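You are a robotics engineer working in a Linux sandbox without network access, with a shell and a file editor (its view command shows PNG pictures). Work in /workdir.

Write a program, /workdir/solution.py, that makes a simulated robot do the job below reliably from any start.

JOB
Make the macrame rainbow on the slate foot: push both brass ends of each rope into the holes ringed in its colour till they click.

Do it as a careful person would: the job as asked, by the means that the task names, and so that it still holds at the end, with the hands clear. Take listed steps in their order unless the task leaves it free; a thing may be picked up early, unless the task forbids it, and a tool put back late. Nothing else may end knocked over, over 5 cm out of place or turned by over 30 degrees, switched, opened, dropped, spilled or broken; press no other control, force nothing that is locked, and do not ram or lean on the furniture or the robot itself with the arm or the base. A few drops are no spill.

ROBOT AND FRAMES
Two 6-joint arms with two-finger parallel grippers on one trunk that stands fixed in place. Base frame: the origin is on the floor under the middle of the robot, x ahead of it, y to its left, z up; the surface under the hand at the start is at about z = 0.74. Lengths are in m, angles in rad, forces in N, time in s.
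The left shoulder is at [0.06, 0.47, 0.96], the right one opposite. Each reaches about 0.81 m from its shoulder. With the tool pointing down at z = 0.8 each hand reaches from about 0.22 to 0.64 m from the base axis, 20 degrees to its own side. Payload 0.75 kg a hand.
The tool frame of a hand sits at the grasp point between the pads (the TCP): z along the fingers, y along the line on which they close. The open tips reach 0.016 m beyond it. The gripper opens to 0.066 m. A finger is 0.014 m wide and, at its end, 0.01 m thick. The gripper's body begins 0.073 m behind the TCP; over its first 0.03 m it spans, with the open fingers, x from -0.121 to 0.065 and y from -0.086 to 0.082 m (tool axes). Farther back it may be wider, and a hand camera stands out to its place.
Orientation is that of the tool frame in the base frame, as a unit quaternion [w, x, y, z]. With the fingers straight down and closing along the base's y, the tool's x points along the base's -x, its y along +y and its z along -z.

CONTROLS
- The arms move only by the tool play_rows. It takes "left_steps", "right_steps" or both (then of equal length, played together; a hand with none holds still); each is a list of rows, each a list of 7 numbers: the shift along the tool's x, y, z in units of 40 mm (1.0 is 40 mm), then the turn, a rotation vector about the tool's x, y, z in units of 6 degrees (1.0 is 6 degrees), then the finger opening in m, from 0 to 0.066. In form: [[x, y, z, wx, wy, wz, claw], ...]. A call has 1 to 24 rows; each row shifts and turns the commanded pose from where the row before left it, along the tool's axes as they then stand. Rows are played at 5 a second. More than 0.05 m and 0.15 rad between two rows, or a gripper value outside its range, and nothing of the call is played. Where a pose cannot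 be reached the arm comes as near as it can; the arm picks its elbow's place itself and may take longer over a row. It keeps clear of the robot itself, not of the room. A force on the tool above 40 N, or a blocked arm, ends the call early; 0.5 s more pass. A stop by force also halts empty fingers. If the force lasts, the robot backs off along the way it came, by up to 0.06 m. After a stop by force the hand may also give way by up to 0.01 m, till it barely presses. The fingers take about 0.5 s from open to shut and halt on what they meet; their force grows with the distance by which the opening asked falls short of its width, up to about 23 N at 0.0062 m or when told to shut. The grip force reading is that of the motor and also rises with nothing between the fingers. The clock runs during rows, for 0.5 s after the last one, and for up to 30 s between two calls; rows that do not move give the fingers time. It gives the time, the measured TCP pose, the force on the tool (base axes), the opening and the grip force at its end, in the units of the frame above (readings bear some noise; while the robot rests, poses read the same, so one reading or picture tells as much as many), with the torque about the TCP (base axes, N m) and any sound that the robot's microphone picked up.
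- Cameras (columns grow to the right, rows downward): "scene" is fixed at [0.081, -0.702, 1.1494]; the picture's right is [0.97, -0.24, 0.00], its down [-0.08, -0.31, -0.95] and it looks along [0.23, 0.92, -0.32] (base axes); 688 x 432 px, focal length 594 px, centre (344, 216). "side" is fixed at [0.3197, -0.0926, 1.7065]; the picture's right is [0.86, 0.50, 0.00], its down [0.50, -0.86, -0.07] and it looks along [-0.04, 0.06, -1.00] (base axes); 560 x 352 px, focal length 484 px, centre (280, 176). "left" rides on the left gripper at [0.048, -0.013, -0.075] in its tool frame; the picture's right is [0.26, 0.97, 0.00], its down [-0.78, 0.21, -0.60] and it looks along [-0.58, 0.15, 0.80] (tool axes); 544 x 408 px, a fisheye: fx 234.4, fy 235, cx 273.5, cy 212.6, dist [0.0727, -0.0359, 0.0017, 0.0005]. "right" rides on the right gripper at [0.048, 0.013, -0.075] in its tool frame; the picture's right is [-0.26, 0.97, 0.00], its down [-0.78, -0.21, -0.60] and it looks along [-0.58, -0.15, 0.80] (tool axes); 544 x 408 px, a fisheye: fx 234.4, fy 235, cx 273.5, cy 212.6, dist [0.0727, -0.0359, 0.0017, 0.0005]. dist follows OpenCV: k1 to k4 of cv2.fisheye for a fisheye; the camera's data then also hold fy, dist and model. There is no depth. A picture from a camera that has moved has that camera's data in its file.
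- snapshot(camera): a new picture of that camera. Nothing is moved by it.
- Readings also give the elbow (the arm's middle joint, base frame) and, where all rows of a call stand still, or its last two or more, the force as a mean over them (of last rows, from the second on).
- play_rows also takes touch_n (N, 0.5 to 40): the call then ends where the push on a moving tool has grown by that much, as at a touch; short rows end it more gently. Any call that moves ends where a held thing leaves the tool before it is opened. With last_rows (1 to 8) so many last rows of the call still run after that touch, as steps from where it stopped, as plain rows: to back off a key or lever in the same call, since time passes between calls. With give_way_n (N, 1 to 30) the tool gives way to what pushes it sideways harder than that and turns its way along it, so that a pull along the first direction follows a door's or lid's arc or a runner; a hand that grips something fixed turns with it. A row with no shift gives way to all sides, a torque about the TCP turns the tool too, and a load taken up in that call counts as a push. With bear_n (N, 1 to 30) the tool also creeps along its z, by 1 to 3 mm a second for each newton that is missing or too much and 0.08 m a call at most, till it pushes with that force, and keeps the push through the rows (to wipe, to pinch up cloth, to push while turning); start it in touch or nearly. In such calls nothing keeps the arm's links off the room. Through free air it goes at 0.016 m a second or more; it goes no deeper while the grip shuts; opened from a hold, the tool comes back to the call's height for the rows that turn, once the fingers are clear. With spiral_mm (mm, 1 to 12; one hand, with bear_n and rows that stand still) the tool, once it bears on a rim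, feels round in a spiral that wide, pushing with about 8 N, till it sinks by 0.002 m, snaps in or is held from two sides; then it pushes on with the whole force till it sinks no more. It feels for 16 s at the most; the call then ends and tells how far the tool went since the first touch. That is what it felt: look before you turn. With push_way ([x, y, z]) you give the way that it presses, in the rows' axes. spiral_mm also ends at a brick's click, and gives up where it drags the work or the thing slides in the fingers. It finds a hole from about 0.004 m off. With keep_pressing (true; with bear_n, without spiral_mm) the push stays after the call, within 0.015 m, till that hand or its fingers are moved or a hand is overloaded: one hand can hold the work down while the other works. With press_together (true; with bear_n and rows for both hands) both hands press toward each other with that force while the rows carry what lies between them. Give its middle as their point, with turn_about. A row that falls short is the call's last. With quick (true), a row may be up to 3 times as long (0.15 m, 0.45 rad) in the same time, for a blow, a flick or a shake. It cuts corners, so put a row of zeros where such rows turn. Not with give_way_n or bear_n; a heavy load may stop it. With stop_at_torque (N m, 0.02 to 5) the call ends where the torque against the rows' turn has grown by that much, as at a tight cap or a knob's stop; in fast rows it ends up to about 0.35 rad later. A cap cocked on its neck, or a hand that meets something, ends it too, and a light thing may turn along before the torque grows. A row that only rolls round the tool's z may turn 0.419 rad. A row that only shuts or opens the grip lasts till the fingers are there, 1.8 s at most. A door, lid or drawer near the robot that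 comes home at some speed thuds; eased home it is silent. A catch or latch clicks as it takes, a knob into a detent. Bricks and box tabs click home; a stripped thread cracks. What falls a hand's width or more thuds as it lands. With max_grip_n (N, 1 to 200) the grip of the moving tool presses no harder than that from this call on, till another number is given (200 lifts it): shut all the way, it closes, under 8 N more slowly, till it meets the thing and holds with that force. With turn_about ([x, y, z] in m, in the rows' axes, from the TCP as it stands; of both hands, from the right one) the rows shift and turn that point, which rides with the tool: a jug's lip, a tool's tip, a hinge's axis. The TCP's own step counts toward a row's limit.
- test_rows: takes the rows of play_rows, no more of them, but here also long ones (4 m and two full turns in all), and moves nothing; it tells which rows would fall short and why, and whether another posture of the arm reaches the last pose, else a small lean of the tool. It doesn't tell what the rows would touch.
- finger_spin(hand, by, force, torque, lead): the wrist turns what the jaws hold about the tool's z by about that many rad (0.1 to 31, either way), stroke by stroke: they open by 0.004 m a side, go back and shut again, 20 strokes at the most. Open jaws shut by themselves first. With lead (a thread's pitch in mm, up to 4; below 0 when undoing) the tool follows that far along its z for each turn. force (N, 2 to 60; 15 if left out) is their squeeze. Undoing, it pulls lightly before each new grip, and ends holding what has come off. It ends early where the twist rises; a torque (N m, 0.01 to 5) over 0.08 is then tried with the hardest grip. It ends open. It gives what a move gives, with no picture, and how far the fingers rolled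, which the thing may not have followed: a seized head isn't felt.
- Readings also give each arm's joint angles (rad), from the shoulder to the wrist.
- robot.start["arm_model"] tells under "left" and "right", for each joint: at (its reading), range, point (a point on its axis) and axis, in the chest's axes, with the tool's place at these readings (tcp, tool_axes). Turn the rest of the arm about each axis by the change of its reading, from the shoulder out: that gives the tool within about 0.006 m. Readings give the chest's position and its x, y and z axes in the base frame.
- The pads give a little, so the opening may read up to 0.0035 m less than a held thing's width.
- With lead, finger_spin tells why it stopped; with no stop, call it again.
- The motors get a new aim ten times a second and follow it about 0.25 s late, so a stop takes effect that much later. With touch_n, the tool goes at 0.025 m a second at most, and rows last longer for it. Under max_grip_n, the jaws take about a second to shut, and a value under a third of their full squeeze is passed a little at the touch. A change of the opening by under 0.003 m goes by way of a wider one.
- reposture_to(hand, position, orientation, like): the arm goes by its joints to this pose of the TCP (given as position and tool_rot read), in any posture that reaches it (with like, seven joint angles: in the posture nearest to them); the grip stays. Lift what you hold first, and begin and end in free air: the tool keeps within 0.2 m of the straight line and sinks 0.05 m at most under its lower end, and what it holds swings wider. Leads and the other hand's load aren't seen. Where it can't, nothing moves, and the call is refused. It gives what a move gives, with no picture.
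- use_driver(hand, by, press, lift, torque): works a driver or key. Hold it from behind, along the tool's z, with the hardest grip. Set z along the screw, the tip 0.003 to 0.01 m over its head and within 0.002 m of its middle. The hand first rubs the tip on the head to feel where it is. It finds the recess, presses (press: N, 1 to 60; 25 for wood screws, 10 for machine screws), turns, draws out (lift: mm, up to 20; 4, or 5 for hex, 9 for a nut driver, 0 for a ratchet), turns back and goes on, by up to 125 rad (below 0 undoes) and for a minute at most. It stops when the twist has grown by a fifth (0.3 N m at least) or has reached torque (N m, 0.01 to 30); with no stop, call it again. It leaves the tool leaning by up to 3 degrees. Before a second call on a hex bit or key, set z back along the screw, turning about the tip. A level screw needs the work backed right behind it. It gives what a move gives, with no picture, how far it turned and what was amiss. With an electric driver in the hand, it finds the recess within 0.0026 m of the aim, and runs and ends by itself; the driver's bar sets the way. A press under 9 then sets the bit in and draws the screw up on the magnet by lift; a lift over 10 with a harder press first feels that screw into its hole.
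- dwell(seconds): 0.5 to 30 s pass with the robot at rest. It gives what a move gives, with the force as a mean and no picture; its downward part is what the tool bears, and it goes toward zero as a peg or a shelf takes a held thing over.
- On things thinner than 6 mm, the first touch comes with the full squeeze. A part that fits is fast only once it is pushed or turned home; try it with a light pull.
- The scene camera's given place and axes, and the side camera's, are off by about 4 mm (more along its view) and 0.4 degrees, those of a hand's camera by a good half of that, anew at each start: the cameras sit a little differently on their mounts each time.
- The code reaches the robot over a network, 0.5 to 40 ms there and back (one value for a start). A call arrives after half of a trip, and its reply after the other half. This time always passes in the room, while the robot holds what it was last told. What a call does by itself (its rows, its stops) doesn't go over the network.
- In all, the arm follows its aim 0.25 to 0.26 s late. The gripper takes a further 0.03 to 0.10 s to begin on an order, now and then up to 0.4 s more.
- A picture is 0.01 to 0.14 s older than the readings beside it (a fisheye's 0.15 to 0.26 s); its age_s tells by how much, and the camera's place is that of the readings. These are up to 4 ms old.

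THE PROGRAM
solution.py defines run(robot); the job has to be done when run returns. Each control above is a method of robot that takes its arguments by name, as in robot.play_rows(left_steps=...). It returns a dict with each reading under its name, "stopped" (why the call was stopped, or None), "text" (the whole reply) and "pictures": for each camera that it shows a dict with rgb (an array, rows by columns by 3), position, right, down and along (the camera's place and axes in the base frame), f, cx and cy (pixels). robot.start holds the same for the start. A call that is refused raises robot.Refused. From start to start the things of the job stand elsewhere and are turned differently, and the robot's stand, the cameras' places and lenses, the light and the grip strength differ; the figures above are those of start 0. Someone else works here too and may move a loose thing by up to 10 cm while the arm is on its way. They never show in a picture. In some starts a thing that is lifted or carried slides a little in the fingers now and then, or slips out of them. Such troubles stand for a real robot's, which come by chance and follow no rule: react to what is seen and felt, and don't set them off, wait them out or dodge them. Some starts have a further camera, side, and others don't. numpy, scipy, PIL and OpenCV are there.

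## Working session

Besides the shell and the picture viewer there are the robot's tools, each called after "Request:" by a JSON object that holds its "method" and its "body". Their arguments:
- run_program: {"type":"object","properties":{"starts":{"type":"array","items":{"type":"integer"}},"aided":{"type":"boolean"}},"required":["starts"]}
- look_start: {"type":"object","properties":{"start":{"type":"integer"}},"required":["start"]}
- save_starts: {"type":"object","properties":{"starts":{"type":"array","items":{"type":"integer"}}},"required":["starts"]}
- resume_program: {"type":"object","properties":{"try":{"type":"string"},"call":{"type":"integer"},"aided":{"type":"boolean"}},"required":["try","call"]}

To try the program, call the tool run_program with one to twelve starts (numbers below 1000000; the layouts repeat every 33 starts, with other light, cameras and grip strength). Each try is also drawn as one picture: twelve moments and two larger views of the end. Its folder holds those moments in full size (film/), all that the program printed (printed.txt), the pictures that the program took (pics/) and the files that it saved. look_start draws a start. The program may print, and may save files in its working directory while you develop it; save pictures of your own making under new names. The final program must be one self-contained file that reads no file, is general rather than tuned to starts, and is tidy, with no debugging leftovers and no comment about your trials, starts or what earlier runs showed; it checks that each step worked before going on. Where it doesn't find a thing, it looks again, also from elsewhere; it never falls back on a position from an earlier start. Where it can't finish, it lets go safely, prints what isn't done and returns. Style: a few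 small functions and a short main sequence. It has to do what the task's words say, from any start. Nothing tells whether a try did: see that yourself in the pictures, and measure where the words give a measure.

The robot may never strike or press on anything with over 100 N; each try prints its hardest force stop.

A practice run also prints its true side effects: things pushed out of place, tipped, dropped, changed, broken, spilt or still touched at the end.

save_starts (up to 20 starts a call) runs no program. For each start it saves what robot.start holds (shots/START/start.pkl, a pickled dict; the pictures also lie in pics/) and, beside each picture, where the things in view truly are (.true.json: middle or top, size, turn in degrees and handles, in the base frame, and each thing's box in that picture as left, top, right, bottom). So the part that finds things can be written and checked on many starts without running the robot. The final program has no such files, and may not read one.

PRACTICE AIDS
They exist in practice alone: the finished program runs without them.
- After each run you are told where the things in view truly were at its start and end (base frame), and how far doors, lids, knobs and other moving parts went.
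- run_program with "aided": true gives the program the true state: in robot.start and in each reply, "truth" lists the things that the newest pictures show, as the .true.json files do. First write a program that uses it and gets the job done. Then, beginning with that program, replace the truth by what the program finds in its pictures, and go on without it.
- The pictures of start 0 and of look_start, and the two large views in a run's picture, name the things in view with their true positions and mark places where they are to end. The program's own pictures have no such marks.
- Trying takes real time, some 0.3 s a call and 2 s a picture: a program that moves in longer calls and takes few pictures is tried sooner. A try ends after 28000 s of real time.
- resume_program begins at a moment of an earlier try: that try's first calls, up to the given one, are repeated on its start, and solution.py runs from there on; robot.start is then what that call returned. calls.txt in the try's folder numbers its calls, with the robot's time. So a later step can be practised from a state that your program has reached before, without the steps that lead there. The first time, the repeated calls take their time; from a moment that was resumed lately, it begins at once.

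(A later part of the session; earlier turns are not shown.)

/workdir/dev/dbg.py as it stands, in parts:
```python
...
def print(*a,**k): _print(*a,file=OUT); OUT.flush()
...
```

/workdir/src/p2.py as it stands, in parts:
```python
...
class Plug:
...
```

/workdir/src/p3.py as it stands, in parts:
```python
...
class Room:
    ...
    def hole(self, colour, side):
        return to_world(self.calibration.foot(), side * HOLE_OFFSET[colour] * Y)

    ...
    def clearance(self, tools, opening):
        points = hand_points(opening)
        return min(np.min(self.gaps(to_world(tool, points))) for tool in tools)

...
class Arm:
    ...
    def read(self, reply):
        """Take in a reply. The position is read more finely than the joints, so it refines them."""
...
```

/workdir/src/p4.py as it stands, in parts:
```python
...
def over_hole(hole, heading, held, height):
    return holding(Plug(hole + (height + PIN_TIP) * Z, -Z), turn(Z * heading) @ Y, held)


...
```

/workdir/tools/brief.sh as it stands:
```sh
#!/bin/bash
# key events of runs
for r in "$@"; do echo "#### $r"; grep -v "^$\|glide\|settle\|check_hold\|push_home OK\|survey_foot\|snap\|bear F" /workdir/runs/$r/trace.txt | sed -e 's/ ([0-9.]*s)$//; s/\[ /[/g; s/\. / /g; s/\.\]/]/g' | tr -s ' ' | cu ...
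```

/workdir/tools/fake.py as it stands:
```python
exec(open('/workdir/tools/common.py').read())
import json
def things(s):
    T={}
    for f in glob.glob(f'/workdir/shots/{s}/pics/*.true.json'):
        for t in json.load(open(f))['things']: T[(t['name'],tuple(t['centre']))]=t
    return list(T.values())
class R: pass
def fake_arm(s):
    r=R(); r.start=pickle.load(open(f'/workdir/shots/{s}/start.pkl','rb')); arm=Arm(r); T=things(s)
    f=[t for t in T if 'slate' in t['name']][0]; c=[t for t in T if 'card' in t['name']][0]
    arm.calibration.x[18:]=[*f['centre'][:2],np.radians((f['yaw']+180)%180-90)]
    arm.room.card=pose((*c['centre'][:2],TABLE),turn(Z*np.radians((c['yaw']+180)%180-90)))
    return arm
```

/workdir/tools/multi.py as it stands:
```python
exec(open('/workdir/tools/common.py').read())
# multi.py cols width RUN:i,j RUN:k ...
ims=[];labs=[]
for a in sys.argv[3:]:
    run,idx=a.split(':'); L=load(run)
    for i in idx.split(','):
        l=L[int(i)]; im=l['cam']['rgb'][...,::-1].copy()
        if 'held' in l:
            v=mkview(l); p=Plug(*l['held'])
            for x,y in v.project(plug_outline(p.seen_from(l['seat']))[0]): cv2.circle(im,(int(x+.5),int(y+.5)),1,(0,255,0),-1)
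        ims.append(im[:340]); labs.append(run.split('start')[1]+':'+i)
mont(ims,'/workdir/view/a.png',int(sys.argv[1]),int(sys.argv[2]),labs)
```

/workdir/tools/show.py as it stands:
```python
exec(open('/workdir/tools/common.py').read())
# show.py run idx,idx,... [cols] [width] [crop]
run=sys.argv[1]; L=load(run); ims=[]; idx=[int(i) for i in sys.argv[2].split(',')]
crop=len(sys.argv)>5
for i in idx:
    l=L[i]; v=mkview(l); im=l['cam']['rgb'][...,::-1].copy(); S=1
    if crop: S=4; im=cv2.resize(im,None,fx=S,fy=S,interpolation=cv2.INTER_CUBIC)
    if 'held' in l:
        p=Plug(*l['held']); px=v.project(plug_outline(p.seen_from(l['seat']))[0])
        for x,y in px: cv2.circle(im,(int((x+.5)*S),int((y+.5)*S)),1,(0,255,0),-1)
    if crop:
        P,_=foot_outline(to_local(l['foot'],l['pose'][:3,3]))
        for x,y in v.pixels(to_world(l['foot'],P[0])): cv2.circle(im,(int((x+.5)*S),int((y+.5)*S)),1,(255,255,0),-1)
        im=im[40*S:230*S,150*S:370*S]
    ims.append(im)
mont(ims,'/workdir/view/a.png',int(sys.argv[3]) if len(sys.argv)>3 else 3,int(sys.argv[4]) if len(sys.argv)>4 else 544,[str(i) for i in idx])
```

View /workdir/view/a.png

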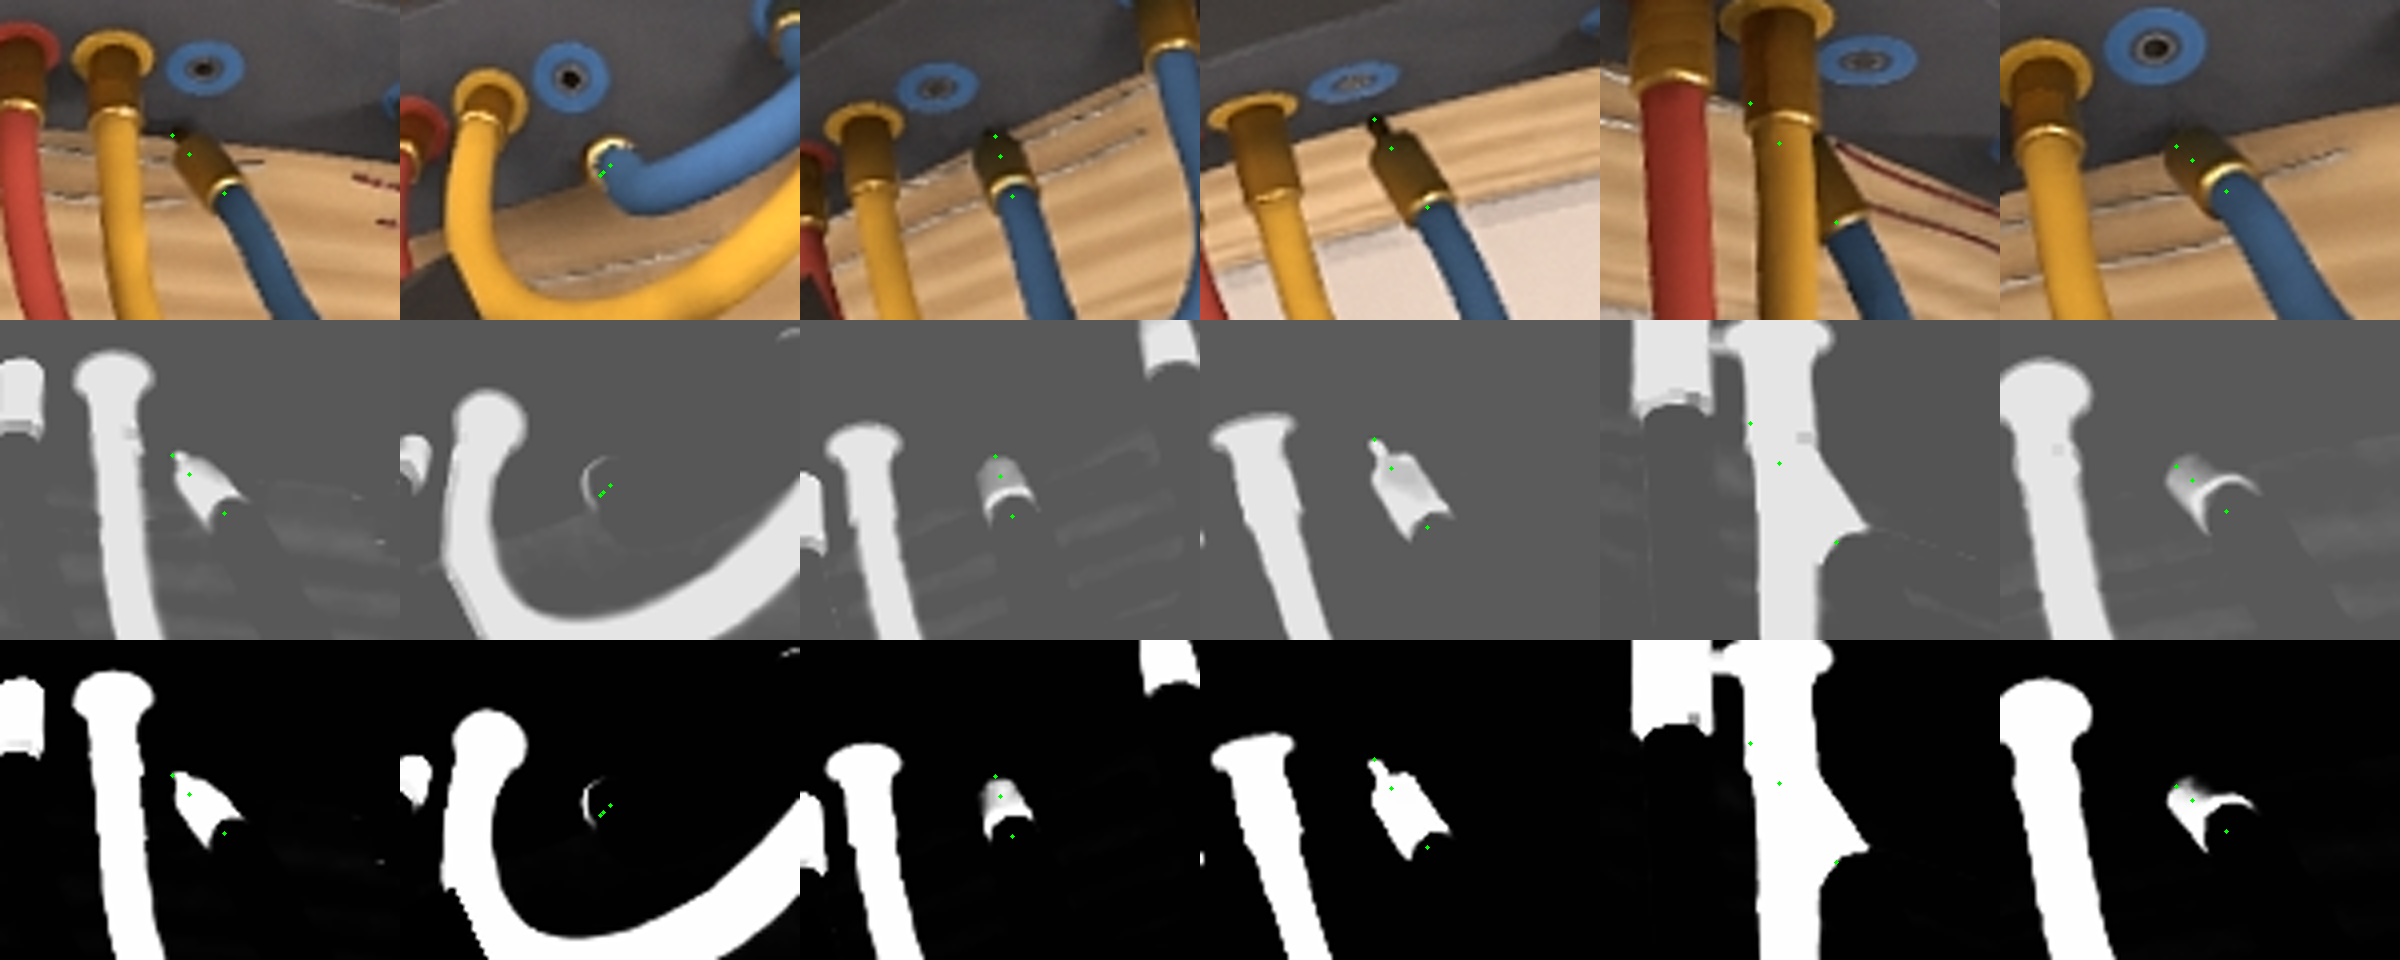

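```bash
cd /workdir && cat > /tmp/a.py <<'E'
exec(open('/workdir/tools/fake.py').read())
arm=fake_arm(9); arm.room.seated={'red':{1,-1},'yellow':{1,-1},'blue':set()}
for c,ang in (((2.5,0,12.4),62),((2.5,0,11),55),((3.5,0,14.8),63),((6.4,0,13.9),55),((0.8,0,17.5),64),((0,0,9),62)):
  held=Plug(np.array(c)/1000,np.array([np.sin(np.radians(ang)),0,np.cos(np.radians(ang))]),'blue')
  for op in (0.0145,0.018,0.02):
    print(c,ang,op,[round(1000*arm.room.clearance([over_hole(arm.room.hole('blue',1),arm.calibration.x[-1]+np.radians(h),held,z) for z in (-0.014,0.02)],op),1).item() for h in (-24,-16,-8,0,8,16,24)])
E
python /tmp/a.py; for s in 3 21; do tools/brief.sh 029_start$s | tail -16; done
```

```text
(2.5, 0, 12.4) 62 0.0145 [-2.5, 0.0, 2.7, 5.1, 6.2, 6.2, 6.2]
(2.5, 0, 12.4) 62 0.018 [-4.2, -1.4, 1.2, 3.5, 5.5, 6.2, 6.2]
(2.5, 0, 12.4) 62 0.02 [-5.2, -2.1, 0.3, 2.6, 4.7, 6.1, 6.2]
(2.5, 0, 11) 55 0.0145 [-1.5, -1.1, 0.7, 3.2, 5.2, 5.3, 5.3]
(2.5, 0, 11) 55 0.018 [-2.8, -2.9, -0.8, 1.6, 3.8, 5.3, 5.3]
(2.5, 0, 11) 55 0.02 [-3.4, -3.8, -1.5, 0.8, 2.9, 4.7, 5.3]
(3.5, 0, 14.8) 63 0.0145 [-1.6, 1.3, 3.7, 6.0, 8.0, 8.2, 8.2]
(3.5, 0, 14.8) 63 0.018 [-2.9, -0.4, 2.3, 4.5, 6.4, 7.9, 8.2]
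(3.5, 0, 14.8) 63 0.02 [-3.6, -1.3, 1.6, 3.7, 5.6, 7.0, 8.0]
(6.4, 0, 13.9) 55 0.0145 [-1.4, 1.0, 1.9, 3.3, 5.4, 6.9, 8.1]
(6.4, 0, 13.9) 55 0.018 [-2.7, -0.2, 0.1, 1.8, 3.8, 5.6, 6.8]
(6.4, 0, 13.9) 55 0.02 [-3.3, -1.1, -0.8, 1.0, 3.0, 4.7, 6.0]
(0.8, 0, 17.5) 64 0.0145 [0.1, 3.2, 5.7, 7.0, 7.0, 7.0, 7.0]
(0.8, 0, 17.5) 64 0.018 [-1.4, 1.8, 4.3, 6.6, 7.0, 7.0, 7.0]
(0.8, 0, 17.5) 64 0.02 [-2.3, 0.9, 3.5, 5.8, 7.0, 7.0, 7.0]
(0, 0, 9) 62 0.0145 [-3.9, -0.8, 1.9, 2.4, 2.4, 2.4, 2.4]
(0, 0, 9) 62 0.018 [-5.0, -2.4, 0.4, 2.4, 2.4, 2.4, 2.4]
(0, 0, 9) 62 0.02 [-5.3, -3.3, -0.5, 1.9, 2.4, 2.4, 2.4]
[418 570s v81] loose_ends blue 
[418 570s v81] plan_grasp none
[418 570s v81] plan_rehang none
blue rope: no loose end can be gripped
[418 570s v81] recover opening 0.066
[436 594s v85] loose_ends blue 0.53@[504 -67 800][0.4 0.3 -0.9]
[442 602s v86] loose_ends blue 0.51@[504 -67 800][0.4 0.3 -0.9]
[442 602s v86] plan_grasp cost 0.45 at [504 -67 800] (foot [5 20 28]) ax [0.37 0.32 -0.87] z [0.97 -0.15 -0.18] op 0.029 wrist 1
[448 615s v87] refine_plug moved [0.5 0.7 -0.4] score 0.74 close 0.90
[453 623s v88] pick_up held [5.5 0.3 11.3] ang 70 fit 0.74 w 0.0144
[457 627s v88] carry_second heading 16
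[473 651s v91] enter_hole probe -1.0 depth 0.1 tip [1 38.1 -0.1]
[487 670s v93] enter_hole probe -3.5 depth 4.4 tip [-2.9 35.9 -4.4]
[492 680s v93] press True depth 13.7
[502 692s v95] inspect {'red': {1, -1}, 'yellow': {1, -1}, 'blue': {1, -1}}
SEATED {'red': {1, -1}, 'yellow': {1, -1}, 'blue': {1, -1}}
[468 667s v86] loose_ends blue 0.52@[480 -89 800][0.3 -0.3 -0.9]
[480 682s v88] loose_ends blue 
[480 682s v88] plan_grasp none
[480 682s v88] plan_rehang none
blue rope: no loose end can be gripped
[480 682s v88] recover opening 0.065
[497 705s v92] loose_ends blue 0.57@[484 -89 797][0.3 -0.2 -0.9]
[508 718s v94] loose_ends blue 0.64@[484 -89 798][0.1 -0.3 -0.9]
[508 718s v94] plan_grasp cost 0.17 at [484 -89 798] (foot [ 1 -26 26]) ax [0.07 -0.32 -0.94] z [0.89 0.06 -0.45] op 0.029 wrist 1
[511 731s v95] refine_plug moved [0.1 0.1 0.1] score 0.74 close 0.87
[516 737s v96] pick_up held [4.3 -0.2 12.1] ang 59 fit 0.59 w 0.0148
[519 741s v96] carry_second heading -20
[534 760s v99] enter_hole probe -1.0 depth 5.7 tip [-1 -35.4 -5.7]
[541 782s v99] press True depth 20.1
[551 793s v101] inspect {'red': {1, -1}, 'yellow': {1, -1}, 'blue': {1, -1}}
SEATED {'red': {1, -1}, 'yellow': {1, -1}, 'blue': {1, -1}}
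```

```bash
cd /workdir && grep -B5 "fingers' way\|missed the rope\|did not close" runs/029_start10/trace.txt | grep -v "^--" | cut -c1-170 | head -50; for s in 0 21 11 1; do echo == $s; grep -B7 "fingers' way\|missed the rope" runs/029_start$s/trace.txt | grep  "plan_\|glide\|rope:" | cut -c1-170; done
```

```text
[222 298s v42] loose_ends yellow 0.94@[262.  14. 747.][-0.  1. -0.] 0.92@[301.  16. 748.][-0.  1.  0.] (7.1s)
[222 298s v42] plan_grasp cost 1.22 at [301.  16. 748.] (foot [-157.   67.  -24.]) ax [-0.01  1.    0.01] z [-0.02  0.48 -0.88] op 0.029 wrist 1 (0.8s)
[229 314s v43] refine_plug moved [-0.3  0.   0.1] score 0.97 close 0.97 (0.6s)
[231 318s v43]      settle miss [0.7 1.1 0.2] [-0.2 -0.1  0.3] F [-4. -6.  3.]
[232 320s v43]      glide miss [ 5.1  4.6 12.2] [-0.8  1.6  0.3] F [-3. -8. 14.]
yellow rope: something is in the fingers' way
[298 416s v57] loose_ends yellow 0.68@[ 320. -129.  748.][-0.  1. -0.] 0.55@[ 338. -136.  751.][-0.2  1.  -0.2] (10.9s)
[298 416s v57] plan_grasp cost 0.74 at [ 338. -136.  751.] (foot [-117.  -84.  -21.]) ax [-0.18  0.97 -0.16] z [ 0.05  0.34 -0.94] op 0.029 wrist 1 (0.9s)
[305 433s v58] refine_plug moved [-0.1 -0.1 -1.7] score 0.61 close 0.69 (0.7s)
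[306 436s v58]      settle miss [0.2 0.3 0.8] [-0.2 -0.4  0.1] F [-0.  1.  3.]
[307 438s v58]      glide miss [ 5.8  1.4 12. ] [-1.   1.5  0.3] F [ -8. -11.  24.]
yellow rope: something is in the fingers' way
[387 556s v74] loose_ends yellow 0.64@[ 321. -181.  748.][-0.2  1.  -0. ] 0.63@[ 305. -185.  748.][-0.1  1.  -0. ] (9.1s)
[387 556s v74] plan_grasp cost 0.99 at [ 321. -181.  748.] (foot [-133. -129.  -24.]) ax [-0.19  0.98 -0.01] z [-0.05  0.46 -0.89] op 0.029 wrist 1 (2.3s)
[393 573s v75] refine_plug moved [ 0. -0. -0.] score 0.68 close 0.71 (0.3s)
[395 577s v75]      settle miss [-0.4  0.1 -0.3] [-0.1  0.  -0.1] F [-3. -2.  3.]
[396 579s v75]      glide miss [ 9.1  5.1 14.5] [-1.3  1.8 -0.3] F [ -6. -11.  28.]
yellow rope: something is in the fingers' way
[430 618s v83] loose_ends yellow 0.70@[ 311. -168.  748.][-0.  1. -0.] 0.68@[ 330. -166.  748.][-0.2  1.  -0. ] (11.2s)
[430 618s v83] plan_grasp cost 0.92 at [ 330. -166.  748.] (foot [-125. -114.  -24.]) ax [-0.21  0.98 -0.01] z [-0.06  0.46 -0.88] op 0.029 wrist 1 (0.9s)
[436 636s v84] refine_plug moved [-0.1  0.2 -0. ] score 0.77 close 0.90 (0.6s)
[438 640s v84]      settle miss [ 0.   0.7 -0.1] [0.  0.2 0.2] F [-3. -3.  2.]
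[439 642s v84]      glide miss [ 6.5  3.8 13.6] [-1.   1.5  0.1] F [ -7. -11.  25.]
yellow rope: something is in the fingers' way
[511 745s v98] loose_ends yellow 0.73@[ 355. -253.  748.][-0.3  0.9 -0. ] 0.64@[ 372. -252.  748.][-0.4  0.9 -0. ] (12.1s)
[511 745s v98] plan_grasp cost 0.78 at [ 372. -252.  748.] (foot [ -82. -200.  -24.]) ax [-0.41  0.91 -0.02] z [-0.18  0.41 -0.89] op 0.029 wrist 1 (1.1s)
[517 764s v99] refine_plug moved [ 0.1 -0.1 -0.4] score 0.58 close 0.60 (0.4s)
[518 766s v99]      settle miss [0.2 0.6 0.2] [-0.4  0.  -0.3] F [ 1. -1.  3.]
[519 768s v99]      glide miss [ 5.4 -4.6 11.3] [-0.7  0.7  1. ] F [ -8. -11.  27.]
yellow rope: something is in the fingers' way
[553 808s v107] loose_ends yellow 0.73@[ 358. -248.  747.][-0.2  1.  -0. ] (10.1s)
[553 808s v107] plan_grasp cost 1.26 at [ 358. -248.  747.] (foot [ -95. -196.  -25.]) ax [-0.17  0.99 -0.  ] z [-0.04  0.47 -0.88] op 0.029 wrist 1 (0.5s)
[553 808s v107] plan_drag cost 0.66 at [ 412. -373.  748.] (foot [ -40. -320.  -24.]) ax [-1.  -0.1 -0. ] z [-0.01  0.07 -1.  ] op 0.029 wrist 1 shift [-40. -40.   8.] (7
[558 833s v107]      settle miss [-0.4 -0.8  0.2] [0.1 0.3 0.1] F [-0. -0.  3.]
[559 835s v107]      glide miss [ 0.5 -0.7  6.2] [ 0.1  0.1 -0.1] F [-8. -4. 22.]
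yellow rope: something is in the fingers' way
[584 860s v113] loose_ends yellow 0.86@[ 353. -250.  748.][-0.3  1.  -0. ] 0.77@[ 377. -248.  748.][-0.3  1.   0. ] (6.7s)
[584 860s v113] plan_grasp cost 1.24 at [ 353. -250.  748.] (foot [-101. -198.  -24.]) ax [-0.25  0.97 -0.01] z [-0.16  0.43 -0.89] op 0.029 wrist 1 (1.0s)
[590 874s v114] refine_plug moved [-0.1  0.7  0.2] score 0.93 close 0.96 (0.3s)
[591 878s v114]      settle miss [ 0.5 -0.2  0.5] [-0.  -0.3 -0.1] F [1. 0. 2.]
[592 879s v114]      glide miss [13.  -0.4 15.5] [-2.3  1.1 -0.2] F [-5. -9. 27.]
yellow rope: something is in the fingers' way
== 0
[251 354s v52] plan_grasp cost 1.76 at [ 320. -106.  748.] (foot [-156.  -78.  -24.]) ax [-0.88 -0.47 -0.02] z [-0.35 -0.32 -0.88] op 0.029 wrist 1 (1.2s)
[251 354s v52] plan_drag cost 0.81 at [ 320. -106.  748.] (foot [-156.  -78.  -24.]) ax [0.88 0.47 0.02] z [-0.01  0.05 -1.  ] op 0.029 wrist 1 shift [-20. -60.   8.] (6.
[257 379s v52]      glide miss [ 5.2  6.4 13. ] [ 0.5  1.3 -0.1] F [-4. -8. 18.]
yellow rope: something is in the fingers' way
== 21
[187 251s v36] plan_grasp cost 0.87 at [297. -66. 748.] (foot [-178.   41.  -24.]) ax [ 0.16  0.99 -0.02] z [ 0.01  0.46 -0.89] op 0.029 wrist 1 (0.8s)
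[195 274s v37]      glide miss [ 6.2  5.2 13.7] [-0.4  1.7  0.6] F [-4. -8. 21.]
yellow rope: something is in the fingers' way
== 11
[32 30s v9] plan_grasp cost 0.69 at [283. -60. 750.] (foot [-249.   32.  -22.]) ax [-0.08  1.   -0.02] z [-0.06  0.45 -0.89] op 0.029 wrist 1 (2.6s)
[38 49s v10]      glide miss [ 7.5  4.7 12.5] [-1.   1.5 -0.3] F [ -5. -10.  17.]
red rope: something is in the fingers' way
== 1
[39 41s v11] plan_grasp none (0.7s)
[39 41s v11] plan_drag cost 0.63 at [ 231. -172.  754.] (foot [-219.  -45.  -18.]) ax [-0.41 -0.89  0.21] z [-0.4  -0.03 -0.92] op 0.029 wrist 1 shift [ 100. -120.    8.]
[45 60s v11]      glide miss [ 7.  -0.2 12. ] [ 0.1 -1.   0.2] F [ 5. -2. 26.]
red rope: something is in the fingers' way
[76 92s v18] plan_grasp none (0.2s)
[76 92s v18] plan_drag cost 1.86 at [ 234. -172.  748.] (foot [-217.  -44.  -24.]) ax [-0.38 -0.93  0.02] z [-0.41  0.15 -0.9 ] op 0.021 wrist 1 shift [ 100. -120.    8.]
[80 108s v18]      glide miss [ 5.3 -0.1  8.7] [-0.1 -0.9  0.2] F [ 2. -4. 24.]
red rope: something is in the fingers' way
[85 114s v18]      glide miss [-2.  -0.4  1. ] [ 0.1 -0.1 -0.2] F [-1.  0. -5.]
[105 132s v24] plan_grasp none (0.5s)
[105 132s v24] plan_drag cost 1.36 at [ 233. -172.  750.] (foot [-218.  -45.  -22.]) ax [-0.42 -0.91  0.04] z [-0.4   0.15 -0.9 ] op 0.021 wrist 1 shift [ 120. -140.    8
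[109 149s v24]      glide miss [2.9 0.8 5.3] [-0.1 -0.5  0.1] F [ 2. -2. 15.]
red rope: the fingers missed the rope
[115 157s v24]      glide miss [ 2.  -1.6  1.9] [-0.2  0.  -0. ] F [-0.  0. -5.]
[135 174s v30] plan_grasp none (0.3s)
[135 174s v30] plan_drag cost 1.33 at [ 226. -168.  749.] (foot [-225.  -41.  -23.]) ax [-0.32 -0.95  0.04] z [-0.51  0.14 -0.85] op 0.021 wrist 1 shift [ 120. -140.    8
[139 188s v30]      glide miss [ 2.2 -0.9  3.9] [ 0.1 -0.1 -0.1] F [ 3. -3. 10.]
red rope: the fingers missed the rope
```

```bash
cd /workdir && tools/brief.sh 029_start10 | grep "plan_\|rope:" | sed -n 3,40p | cut -c1-200; python tools/multi.py 4 450 029_start10:42,43,49,57,58,64,74,75,84,90,99,114
```

```text
[64 88s v15] plan_grasp cost 0.24 at [341 -238 748] (foot [-117 -186 -24]) ax [-0.01 1 0.01] z [-0.02 0.47 -0.88] op 0.029 wrist 1
[145 198s v28] plan_grasp cost 0.71 at [405 -20 759] (foot [-53 33 -13]) ax [-0.77 0.1 -0.63] z [0.2 0.11 -0.97] op 0.029 wrist 1
[222 298s v42] plan_grasp cost 1.22 at [301 16 748] (foot [-157 67 -24]) ax [-0.01 1 0.01] z [-0.02 0.48 -0.88] op 0.029 wrist 1
yellow rope: something is in the fingers' way
[257 345s v49] plan_grasp cost 1.13 at [301 16 748] (foot [-156 67 -24]) ax [0 1 -0.01] z [-0.01 0.46 -0.89] op 0.029 wrist 1
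[257 345s v49] plan_drag cost 0.85 at [315 -97 748] (foot [-141 -45 -24]) ax [0.21 0.98 0 ] z [0.12 -0.02 -0.99] op 0.029 wrist 1 shift [ 60 -140 8]
[298 416s v57] plan_grasp cost 0.74 at [338 -136 751] (foot [-117 -84 -21]) ax [-0.18 0.97 -0.16] z [0.05 0.34 -0.94] op 0.029 wrist 1
yellow rope: something is in the fingers' way
[343 479s v66] plan_grasp cost 0.99 at [327 -119 748] (foot [-129 -68 -24]) ax [0.09 1 0 ] z [0.05 0.47 -0.88] op 0.029 wrist 1
[343 479s v66] plan_drag cost 0.68 at [343 -248 748] (foot [-111 -196 -24]) ax [0.76 -0.65 0 ] z [0.03 0.04 -1 ] op 0.029 wrist 1 shift [-20 -60 8]
[387 556s v74] plan_grasp cost 0.99 at [321 -181 748] (foot [-133 -129 -24]) ax [-0.19 0.98 -0.01] z [-0.05 0.46 -0.89] op 0.029 wrist 1
yellow rope: something is in the fingers' way
[430 618s v83] plan_grasp cost 0.92 at [330 -166 748] (foot [-125 -114 -24]) ax [-0.21 0.98 -0.01] z [-0.06 0.46 -0.88] op 0.029 wrist 1
yellow rope: something is in the fingers' way
[466 669s v90] plan_grasp cost 1.36 at [312 -155 747] (foot [-143 -104 -25]) ax [-0.12 0.99 -0.01] z [-0.09 0.45 -0.89] op 0.029 wrist 1
[466 669s v90] plan_drag cost 0.60 at [372 -264 748] (foot [-81 -212 -24]) ax [0.07 1 0 ] z [0 -0 -1] op 0.029 wrist 1 shift [60 -80 8]
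[511 745s v98] plan_grasp cost 0.78 at [372 -252 748] (foot [-82 -200 -24]) ax [-0.41 0.91 -0.02] z [-0.18 0.41 -0.89] op 0.029 wrist 1
yellow rope: something is in the fingers' way
[553 808s v107] plan_grasp cost 1.26 at [358 -248 747] (foot [-95 -196 -25]) ax [-0.17 0.99 -0 ] z [-0.04 0.47 -0.88] op 0.029 wrist 1
[553 808s v107] plan_drag cost 0.66 at [412 -373 748] (foot [-40 -320 -24]) ax [-1 -0.1 -0 ] z [-0.01 0.07 -1 ] op 0.029 wrist 1 shift [-40 -40 8]
yellow rope: something is in the fingers' way
[584 860s v113] plan_grasp cost 1.24 at [353 -250 748] (foot [-101 -198 -24]) ax [-0.25 0.97 -0.01] z [-0.16 0.43 -0.89] op 0.029 wrist 1
yellow rope: something is in the fingers' way
```

View /workdir/view/a.png

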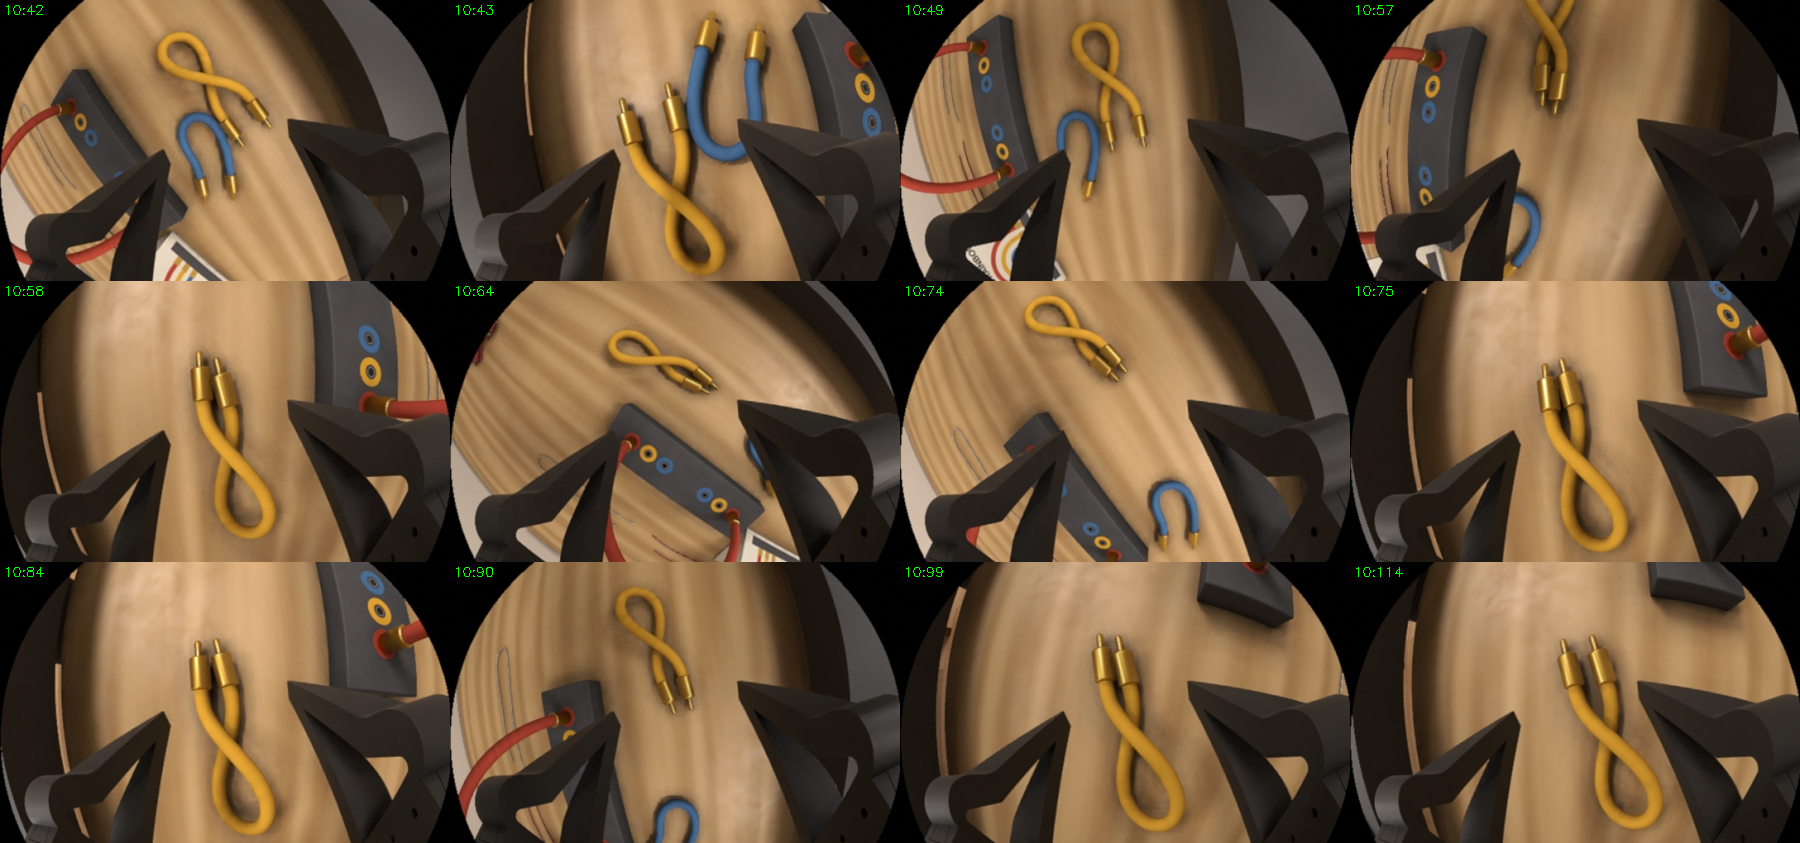

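```bash
cd /workdir && python tools/multi.py 4 450 029_start0:12,50,52 029_start21:37 029_start11:10 029_start1:8,11,18,24,30,33 029_start7:58; tools/brief.sh 029_start1 | head -24; tools/brief.sh 029_start7 | head -40
```

```text
#### 029_start1
[31 30s v9] loose_ends red 0.68@[230 -173 752][0.4 0.9 -0.1] 0.54@[194 -156 751][0.4 0.9 0.1]
[39 41s v11] loose_ends red 0.74@[231 -172 754][0.4 0.9 -0.2]
[39 41s v11] plan_grasp none
[39 41s v11] plan_drag cost 0.63 at [231 -172 754] (foot [-219 -45 -18]) ax [-0.41 -0.89 0.21] z [-0.4 -0.03 -0.92] op 0.029 wrist 1 shift [100 -120 8]
red rope: something is in the fingers' way
[51 68s v11] recover opening 0.066
[71 85s v17] loose_ends red 0.73@[234 -172 748][0.4 0.9 -0 ]
[76 92s v18] loose_ends red 0.86@[234 -172 748][0.4 0.9 -0 ]
[76 92s v18] plan_grasp none
[76 92s v18] plan_drag cost 1.86 at [234 -172 748] (foot [-217 -44 -24]) ax [-0.38 -0.93 0.02] z [-0.41 0.15 -0.9 ] op 0.021 wrist 1 shift [100 -120 8]
red rope: something is in the fingers' way
[86 116s v18] recover opening 0.066
[105 132s v24] loose_ends red 0.78@[233 -172 750][0.4 0.9 -0 ]
[105 132s v24] plan_grasp none
[105 132s v24] plan_drag cost 1.36 at [233 -172 750] (foot [-218 -45 -22]) ax [-0.42 -0.91 0.04] z [-0.4 0.15 -0.9 ] op 0.021 wrist 1 shift [120 -140 8]
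red rope: the fingers missed the rope
[116 158s v24] recover opening 0.065
[135 174s v30] loose_ends red 0.81@[226 -168 749][0.3 0.9 -0 ]
[135 174s v30] plan_grasp none
[135 174s v30] plan_drag cost 1.33 at [226 -168 749] (foot [-225 -41 -23]) ax [-0.32 -0.95 0.04] z [-0.51 0.14 -0.85] op 0.021 wrist 1 shift [120 -140 8]
red rope: the fingers missed the rope
[146 198s v30] recover opening 0.066
[166 215s v36] loose_ends red 0.79@[224 -166 748][0.3 0.9 -0 ]
#### 029_start7
[32 31s v9] loose_ends red 0.89@[290 -55 748][-0.3 1 -0 ] 0.82@[253 -69 748][-0.3 1 0 ]
[32 31s v9] plan_grasp cost 0.89 at [290 -55 748] (foot [-231 43 -24]) ax [-0.28 0.96 -0.01] z [-0.18 0.43 -0.88] op 0.029 wrist 1
[36 45s v10] refine_plug moved [0.6 0.3 -0.4] score 0.92 close 0.94
[43 54s v11] pick_up held [2 -0.1 13.6] ang 61 fit 0.65 w 0.0145
[45 57s v12] curl -1.97
[58 73s v13] carry_first heading 4 side 1
[87 112s v17] enter_hole probe -1.0 depth 6.2 tip [0 92.2 -6.2]
[92 122s v17] press True depth 14.1
[107 139s v20] loose_ends red 0.84@[422 -109 761][-0.5 0.2 -0.8]
[107 139s v20] plan_grasp cost 0.56 at [422 -109 761] (foot [-90 14 -11]) ax [-0.54 0.16 -0.83] z [0.33 0.68 -0.66] op 0.029 wrist 1
[113 151s v21] refine_plug moved [1.2 -0.4 0.6] score 0.86 close 0.82
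[121 162s v22] pick_up held [9.9 1 14.1] ang 54 fit 0.30 w 0.0140
[128 170s v22] carry_second heading 0
[153 202s v26] enter_hole probe -1.0 depth 7.1 tip [ 2.6 -91.8 -7.1]
[162 234s v26] press False depth 29.4
[193 277s v30] enter_hole probe -3.5 depth 4.0 tip [ 0 -92.1 -4 ]
[202 308s v30] press False depth 10.7
[230 347s v34] enter_hole probe 1.5 depth -0.4 tip [ 4.2 -89.1 0.4]
[245 366s v36] enter_hole probe -1.0 depth 4.6 tip [ 0.5 -92.3 -4.6]
[254 397s v36] press False depth 10.4
[270 420s v38] enter_hole probe -6.0 depth 6.6 tip [-4.1 -93.3 -6.6]
[275 430s v38] press True depth 11.0
[285 441s v40] inspect {'red': {1, -1}, 'yellow': set(), 'blue': set()}
[306 462s v46] loose_ends yellow 0.89@[330 -18 748][0 1 0] 0.88@[370 -16 748][0 1 -0]
[306 462s v46] plan_grasp cost 0.53 at [370 -16 748] (foot [-154 89 -24]) ax [0.02 1 -0.01] z [0 0.46 -0.89] op 0.029 wrist 1
[313 478s v47] refine_plug moved [0.3 0.3 -0.5] score 0.94 close 0.96
[323 492s v48] pick_up held [4.2 -0.1 12.1] ang 55 fit 0.61 w 0.0145
[331 501s v50] hanging_side side -1
[342 514s v51] carry_first heading 20 side 1
[363 544s v54] enter_hole probe -1.0 depth 4.0 tip [0.2 64.8 -4 ]
[370 564s v54] press True depth 15.7
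[385 582s v57] loose_ends yellow 0.86@[446 -134 768][-0.5 0.1 -0.8]
[385 582s v57] plan_grasp cost 2.07 at [446 -134 768] (foot [-46 -1 -4]) ax [-0.52 0.13 -0.84] z [0.21 -0.1 -0.97] op 0.029 wrist 1
[388 591s v58] refine_plug moved [-0.2 -0.1 0.1] score 0.93 close 0.90
yellow rope: the fingers did not close on the ferrule
[397 605s v58] recover opening 0.066
[417 624s v62] loose_ends yellow 0.89@[437 -125 763][-0.5 0.2 -0.8]
[417 624s v62] plan_grasp cost 0.71 at [437 -125 763] (foot [-58 5 -9]) ax [-0.49 0.23 -0.84] z [0.42 -0.24 -0.87] op 0.029 wrist 1
[423 641s v63] refine_plug moved [-0.2 -0.3 0.2] score 0.94 close 0.92
```

View /workdir/view/a.png

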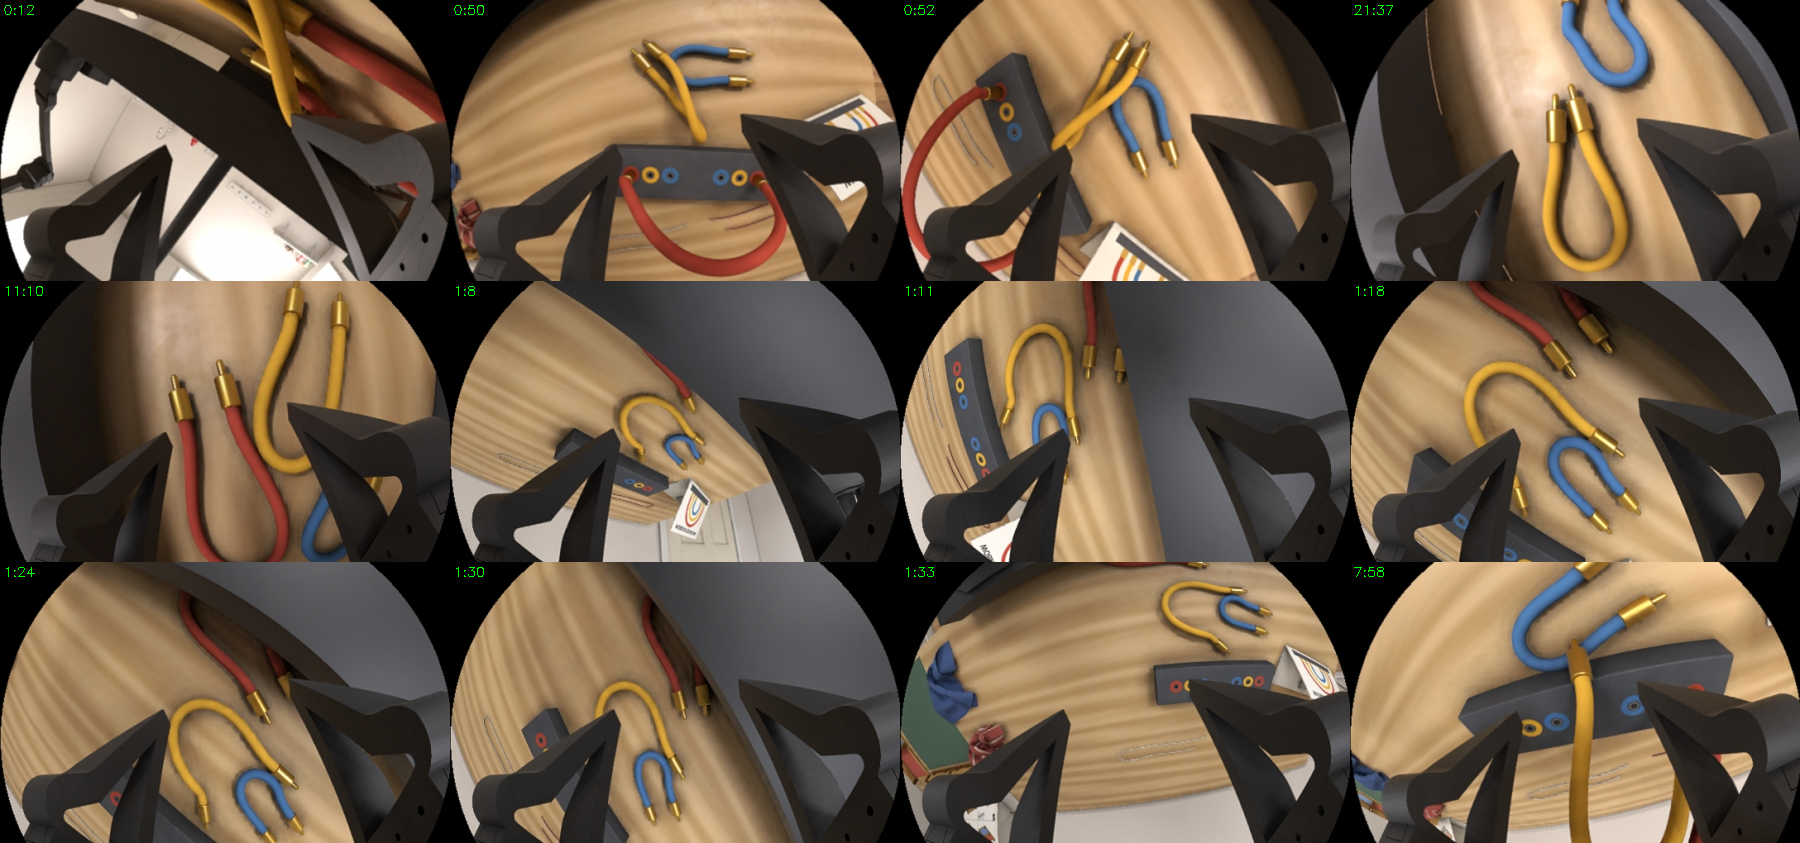

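```bash
cd /workdir && awk '/v22\] pick_up/{f=1} f' runs/029_start7/trace.txt | head -120 | grep -v "glide miss" | cut -c1-175; python tools/show.py 029_start7 22,23,26,27,30,31,32,34,36,37,38,40 4 450 1
```

```text
[121 162s v22] pick_up held [ 9.9  1.  14.1] ang 54 fit 0.30 w 0.0140 (31.5s)
[128 170s v22] carry_second heading 0 (14.5s)
[129 170s v23] check_hold c [10.2  1.3 16.8] ang 50.8 yaw 1.1 fit 0.64 tip [ -0.  -93.7   9.6] rings 68 F [-2. -2.  2.] w 0.0140 (2.5s)
[136 180s v23]      settle miss [-0.2 -0.7 -1.9] [ 0.1  0.  -0.3] F [-4. -3.  3.]
[137 180s v24] check_hold c [ 9.8  1.1 17.2] ang 54.1 yaw 1.3 fit 0.59 tip [ -2.5 -92.6   1.7] rings 69 F [-4. -3.  3.] w 0.0140 (2.2s)
[140 184s v24]      settle miss [-0.   0.5  0.1] [-0.3 -0.1 -0. ] F [0. 1. 3.]
[141 184s v25] check_hold c [ 8.   1.1 16.7] ang 63.2 yaw 1.3 fit 0.62 tip [ -4.7 -91.3   4.9] rings 69 F [0. 1. 3.] w 0.0140 (2.3s)
[148 195s v25]      settle miss [ 0.5 -0.4  0.3] [ 0.1 -0.1  0.2] F [-2. -1. -3.]
[149 195s v26] check_hold c [ 8.8  1.  18.2] ang 57.4 yaw 1.1 fit 0.68 tip [  3.1 -92.6   1.7] rings 66 F [-2. -1. -3.] w 0.0140 (2.4s)
[153 202s v26] enter_hole probe -1.0 depth 7.1 tip [  2.6 -91.8  -7.1] (69.2s)
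   [154] bear F [-2.1, -2.5, 19.7] z 0.8000
   [155] bear F [0.3, -1.1, 24.3] z 0.7907
   [156] bear F [-0.4, -1.0, 23.9] z 0.7898
   [157] bear F [9.1, 0.6, 23.6] z 0.7911
   [158] bear F [4.2, 0.8, 23.9] z 0.7910
[162 234s v26] press False depth 29.4 (70.6s)
[166 239s v27] check_hold c [ 4.   0.1 15.1] ang 57.5 yaw -0.1 fit 0.11 tip [ -2.9 -91.3  12.6] rings 88 F [ 1.  3. -5.] w 0.0143 (2.2s)
[172 248s v27]      settle miss [ 0.4 -0.2 -0.1] [ 0.1 -0.1  0. ] F [-2. -4.  3.]
[173 248s v28] check_hold c [-0.6  0.2 11.8] ang 54.8 yaw 0.3 fit 0.24 tip [ -2.3 -92.    8.5] rings 79 F [-2. -4.  3.] w 0.0143 (2.8s)
[180 259s v28]      settle miss [0.4 1.5 1.8] [-0.3 -0.2  0.4] F [1. 2. 2.]
[181 259s v29] check_hold c [-7.7  0.1  7.5] ang 49.6 yaw 0.3 fit 0.74 tip [ -0.4 -90.4  13.2] rings 85 F [1. 2. 2.] w 0.0143 (2.2s)
[188 270s v29]      settle miss [-0.5 -2.1 -1.3] [0.4 0.3 0.3] F [-1.  0. -5.]
[189 270s v30] check_hold c [-8. -0.  8.] ang 48.2 yaw 0.1 fit 0.76 tip [ -2.9 -94.7   1.6] rings 84 F [-1.  0. -5.] w 0.0143 (2.0s)
[193 277s v30] enter_hole probe -3.5 depth 4.0 tip [  0.  -92.1  -4. ] (79.8s)
   [194] bear F [-2.1, -3.8, 22.7] z 0.7912
   [195] bear F [5.8, -1.3, 20.2] z 0.7914
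   [196] bear F [-0.8, -0.9, 23.0] z 0.7913
   [197] bear F [6.7, 0.0, 22.5] z 0.7911
   [198] bear F [4.2, 1.7, 22.6] z 0.7908
[202 308s v30] press False depth 10.7 (65.7s)
[206 313s v31] check_hold c [-6.7  0.1  7.1] ang 35.4 yaw 0.0 fit 0.56 tip [ -7.3 -97.4   1.7] rings 24 F [  7.   8. -18.] w 0.0143 (2.8s)
[213 323s v31]      settle miss [-0.9 -1.6 -0.7] [0.4 0.2 0.1] F [-4. -3.  1.]
[214 323s v32] check_hold c [-6.9 -0.   7.2] ang 30.8 yaw -1.2 fit 0.79 tip [  3.8 -86.    3.6] rings 95 F [-4. -3.  1.] w 0.0143 (3.2s)
[217 329s v32]      settle miss [-0.1 -0.5 -0.2] [0.2 0.1 0.2] F [-0. -1. -4.]
[218 329s v33] check_hold c [-7.  -0.   7.2] ang 36.9 yaw -0.3 fit 0.80 tip [ -1.4 -92.4   2.9] rings 93 F [-0. -1. -4.] w 0.0143 (2.1s)
[225 340s v33]      settle miss [-1.5 -1.6 -0.6] [ 0.6  0.1 -0.4] F [-0. -1.  2.]
[226 340s v34] check_hold c [-6.8  0.1  6.2] ang 36.5 yaw -0.4 fit 0.80 tip [ -0.  -94.4   3.4] rings 89 F [-0. -1.  2.] w 0.0143 (2.0s)
[230 347s v34] enter_hole probe 1.5 depth -0.4 tip [  4.2 -89.1   0.4] (69.8s)
[234 350s v35] check_hold c [-6.7  0.   7. ] ang 35.4 yaw -0.4 fit 0.77 tip [  4.9 -89.2   7.9] rings 91 F [ 3.  3. -5.] w 0.0143 (2.5s)
[240 359s v35]      settle miss [ 0.   0.2 -0.5] [-0.3 -0.2 -0.4] F [1. 2. 3.]
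[241 359s v36] check_hold c [-7.2 -0.   7.4] ang 37.7 yaw 0.1 fit 0.80 tip [ -1.5 -91.9   2.8] rings 96 F [1. 2. 3.] w 0.0143 (2.3s)
[245 366s v36] enter_hole probe -1.0 depth 4.6 tip [  0.5 -92.3  -4.6] (27.1s)
   [246] bear F [-2.3, -3.5, 20.8] z 0.7909
   [247] bear F [4.4, -0.3, 20.8] z 0.7903
   [248] bear F [-1.7, -0.1, 24.2] z 0.7910
   [249] bear F [10.6, 0.1, 22.1] z 0.7900
   [250] bear F [3.7, 1.5, 23.5] z 0.7900
[254 397s v36] press False depth 10.4 (69.0s)
[258 402s v37] check_hold c [-6.8  0.1  6.3] ang 29.9 yaw -0.3 fit 0.77 tip [  2.3 -89.5   8.4] rings 104 F [ 2.  2. -4.] w 0.0146 (3.9s)
[265 412s v37]      settle miss [ 0.2  0.5 -0.1] [-0.3 -0.   0. ] F [-4. -2.  2.]
[266 412s v38] check_hold c [-6.5  0.1  6.1] ang 27.8 yaw -0.5 fit 0.82 tip [ -5.5 -92.2   3.1] rings 98 F [-4. -2.  2.] w 0.0146 (2.7s)
[270 420s v38] enter_hole probe -6.0 depth 6.6 tip [ -4.1 -93.3  -6.6] (42.5s)
   [271] bear F [0.9, -0.4, 23.5] z 0.7897
   [271 424.9 play_rows] {'heard': 'snap'}
[275 430s v38] press True depth 11.0 (23.1s)
[279 437s v38] push_home OK (574.3s)
[285 441s v40] inspect {'red': {1, -1}, 'yellow': set(), 'blue': set()} (8.1s)
[306 462s v46] loose_ends yellow 0.89@[330. -18. 748.][0. 1. 0.] 0.88@[370. -16. 748.][ 0.  1. -0.] (9.3s)
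[306 462s v46] plan_grasp cost 0.53 at [370. -16. 748.] (foot [-154.   89.  -24.]) ax [ 0.02  1.   -0.01] z [ 0.    0.46 -0.89] op 0.029 wrist 1 (0.8s)
[313 478s v47] refine_plug moved [ 0.3  0.3 -0.5] score 0.94 close 0.96 (0.5s)
[319 488s v47]      settle miss [ 0.3  0.  -0.3] [-0.1 -0.1 -0.5] F [ 4.  4. -4.]
[323 492s v48] check_hold c [ 4.2 -0.1 12.1] ang 55.1 yaw -0.8 fit 0.61 tip [-161.8  114.4  -25.9] rings 0 F [ 2.  3. -0.] w 0.0145 (2.6s)
[323 492s v48] pick_up held [ 4.2 -0.1 12.1] ang 55 fit 0.61 w 0.0145 (26.5s)
[325 495s v49] check_hold c [ 3.5  0.  11.6] ang 60.1 yaw -0.4 fit 0.70 tip [-163.5  111.6   12. ] rings 22 F [ 3.  3. -6.] w 0.0145 (2.5s)
[331 501s v50] hanging_side side -1 (12.8s)
[340 508s v51] check_hold c [3.9 0.4 9.8] ang 56.3 yaw 0.0 fit 0.76 tip [-114.6   64.3   20.9] rings 83 F [-1. -6.  3.] w 0.0145 (2.7s)
[342 514s v51] carry_first heading 20 side 1 (24.2s)
[343 514s v52] check_hold c [4.9 0.4 9.9] ang 63.8 yaw -0.0 fit 0.74 tip [-5.9 62.2  7. ] rings 64 F [-5. -5.  3.] w 0.0145 (2.6s)
[350 524s v52]      settle miss [-1.   1.2 -0.7] [-0.2  0.1 -0.2] F [ 4.  5. -6.]
[351 524s v53] check_hold c [4.3 0.4 9.1] ang 58.3 yaw -0.2 fit 0.73 tip [-0.5 65.1  3.4] rings 31 F [ 4.  5. -6.] w 0.0145 (2.6s)
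[358 535s v53]      settle miss [0.5 0.4 0.7] [-0.  -0.   0.1] F [ 4.  5. -5.]
[359 535s v54] check_hold c [4.3 0.4 9.6] ang 59.9 yaw 0.0 fit 0.70 tip [-0.9 64.7  3.3] rings 3 F [ 4.  5. -5.] w 0.0145 (3.3s)
[363 544s v54] enter_hole probe -1.0 depth 4.0 tip [ 0.2 64.8 -4. ] (72.6s)
   [364] bear F [-5.6, -6.3, 22.7] z 0.7972
```

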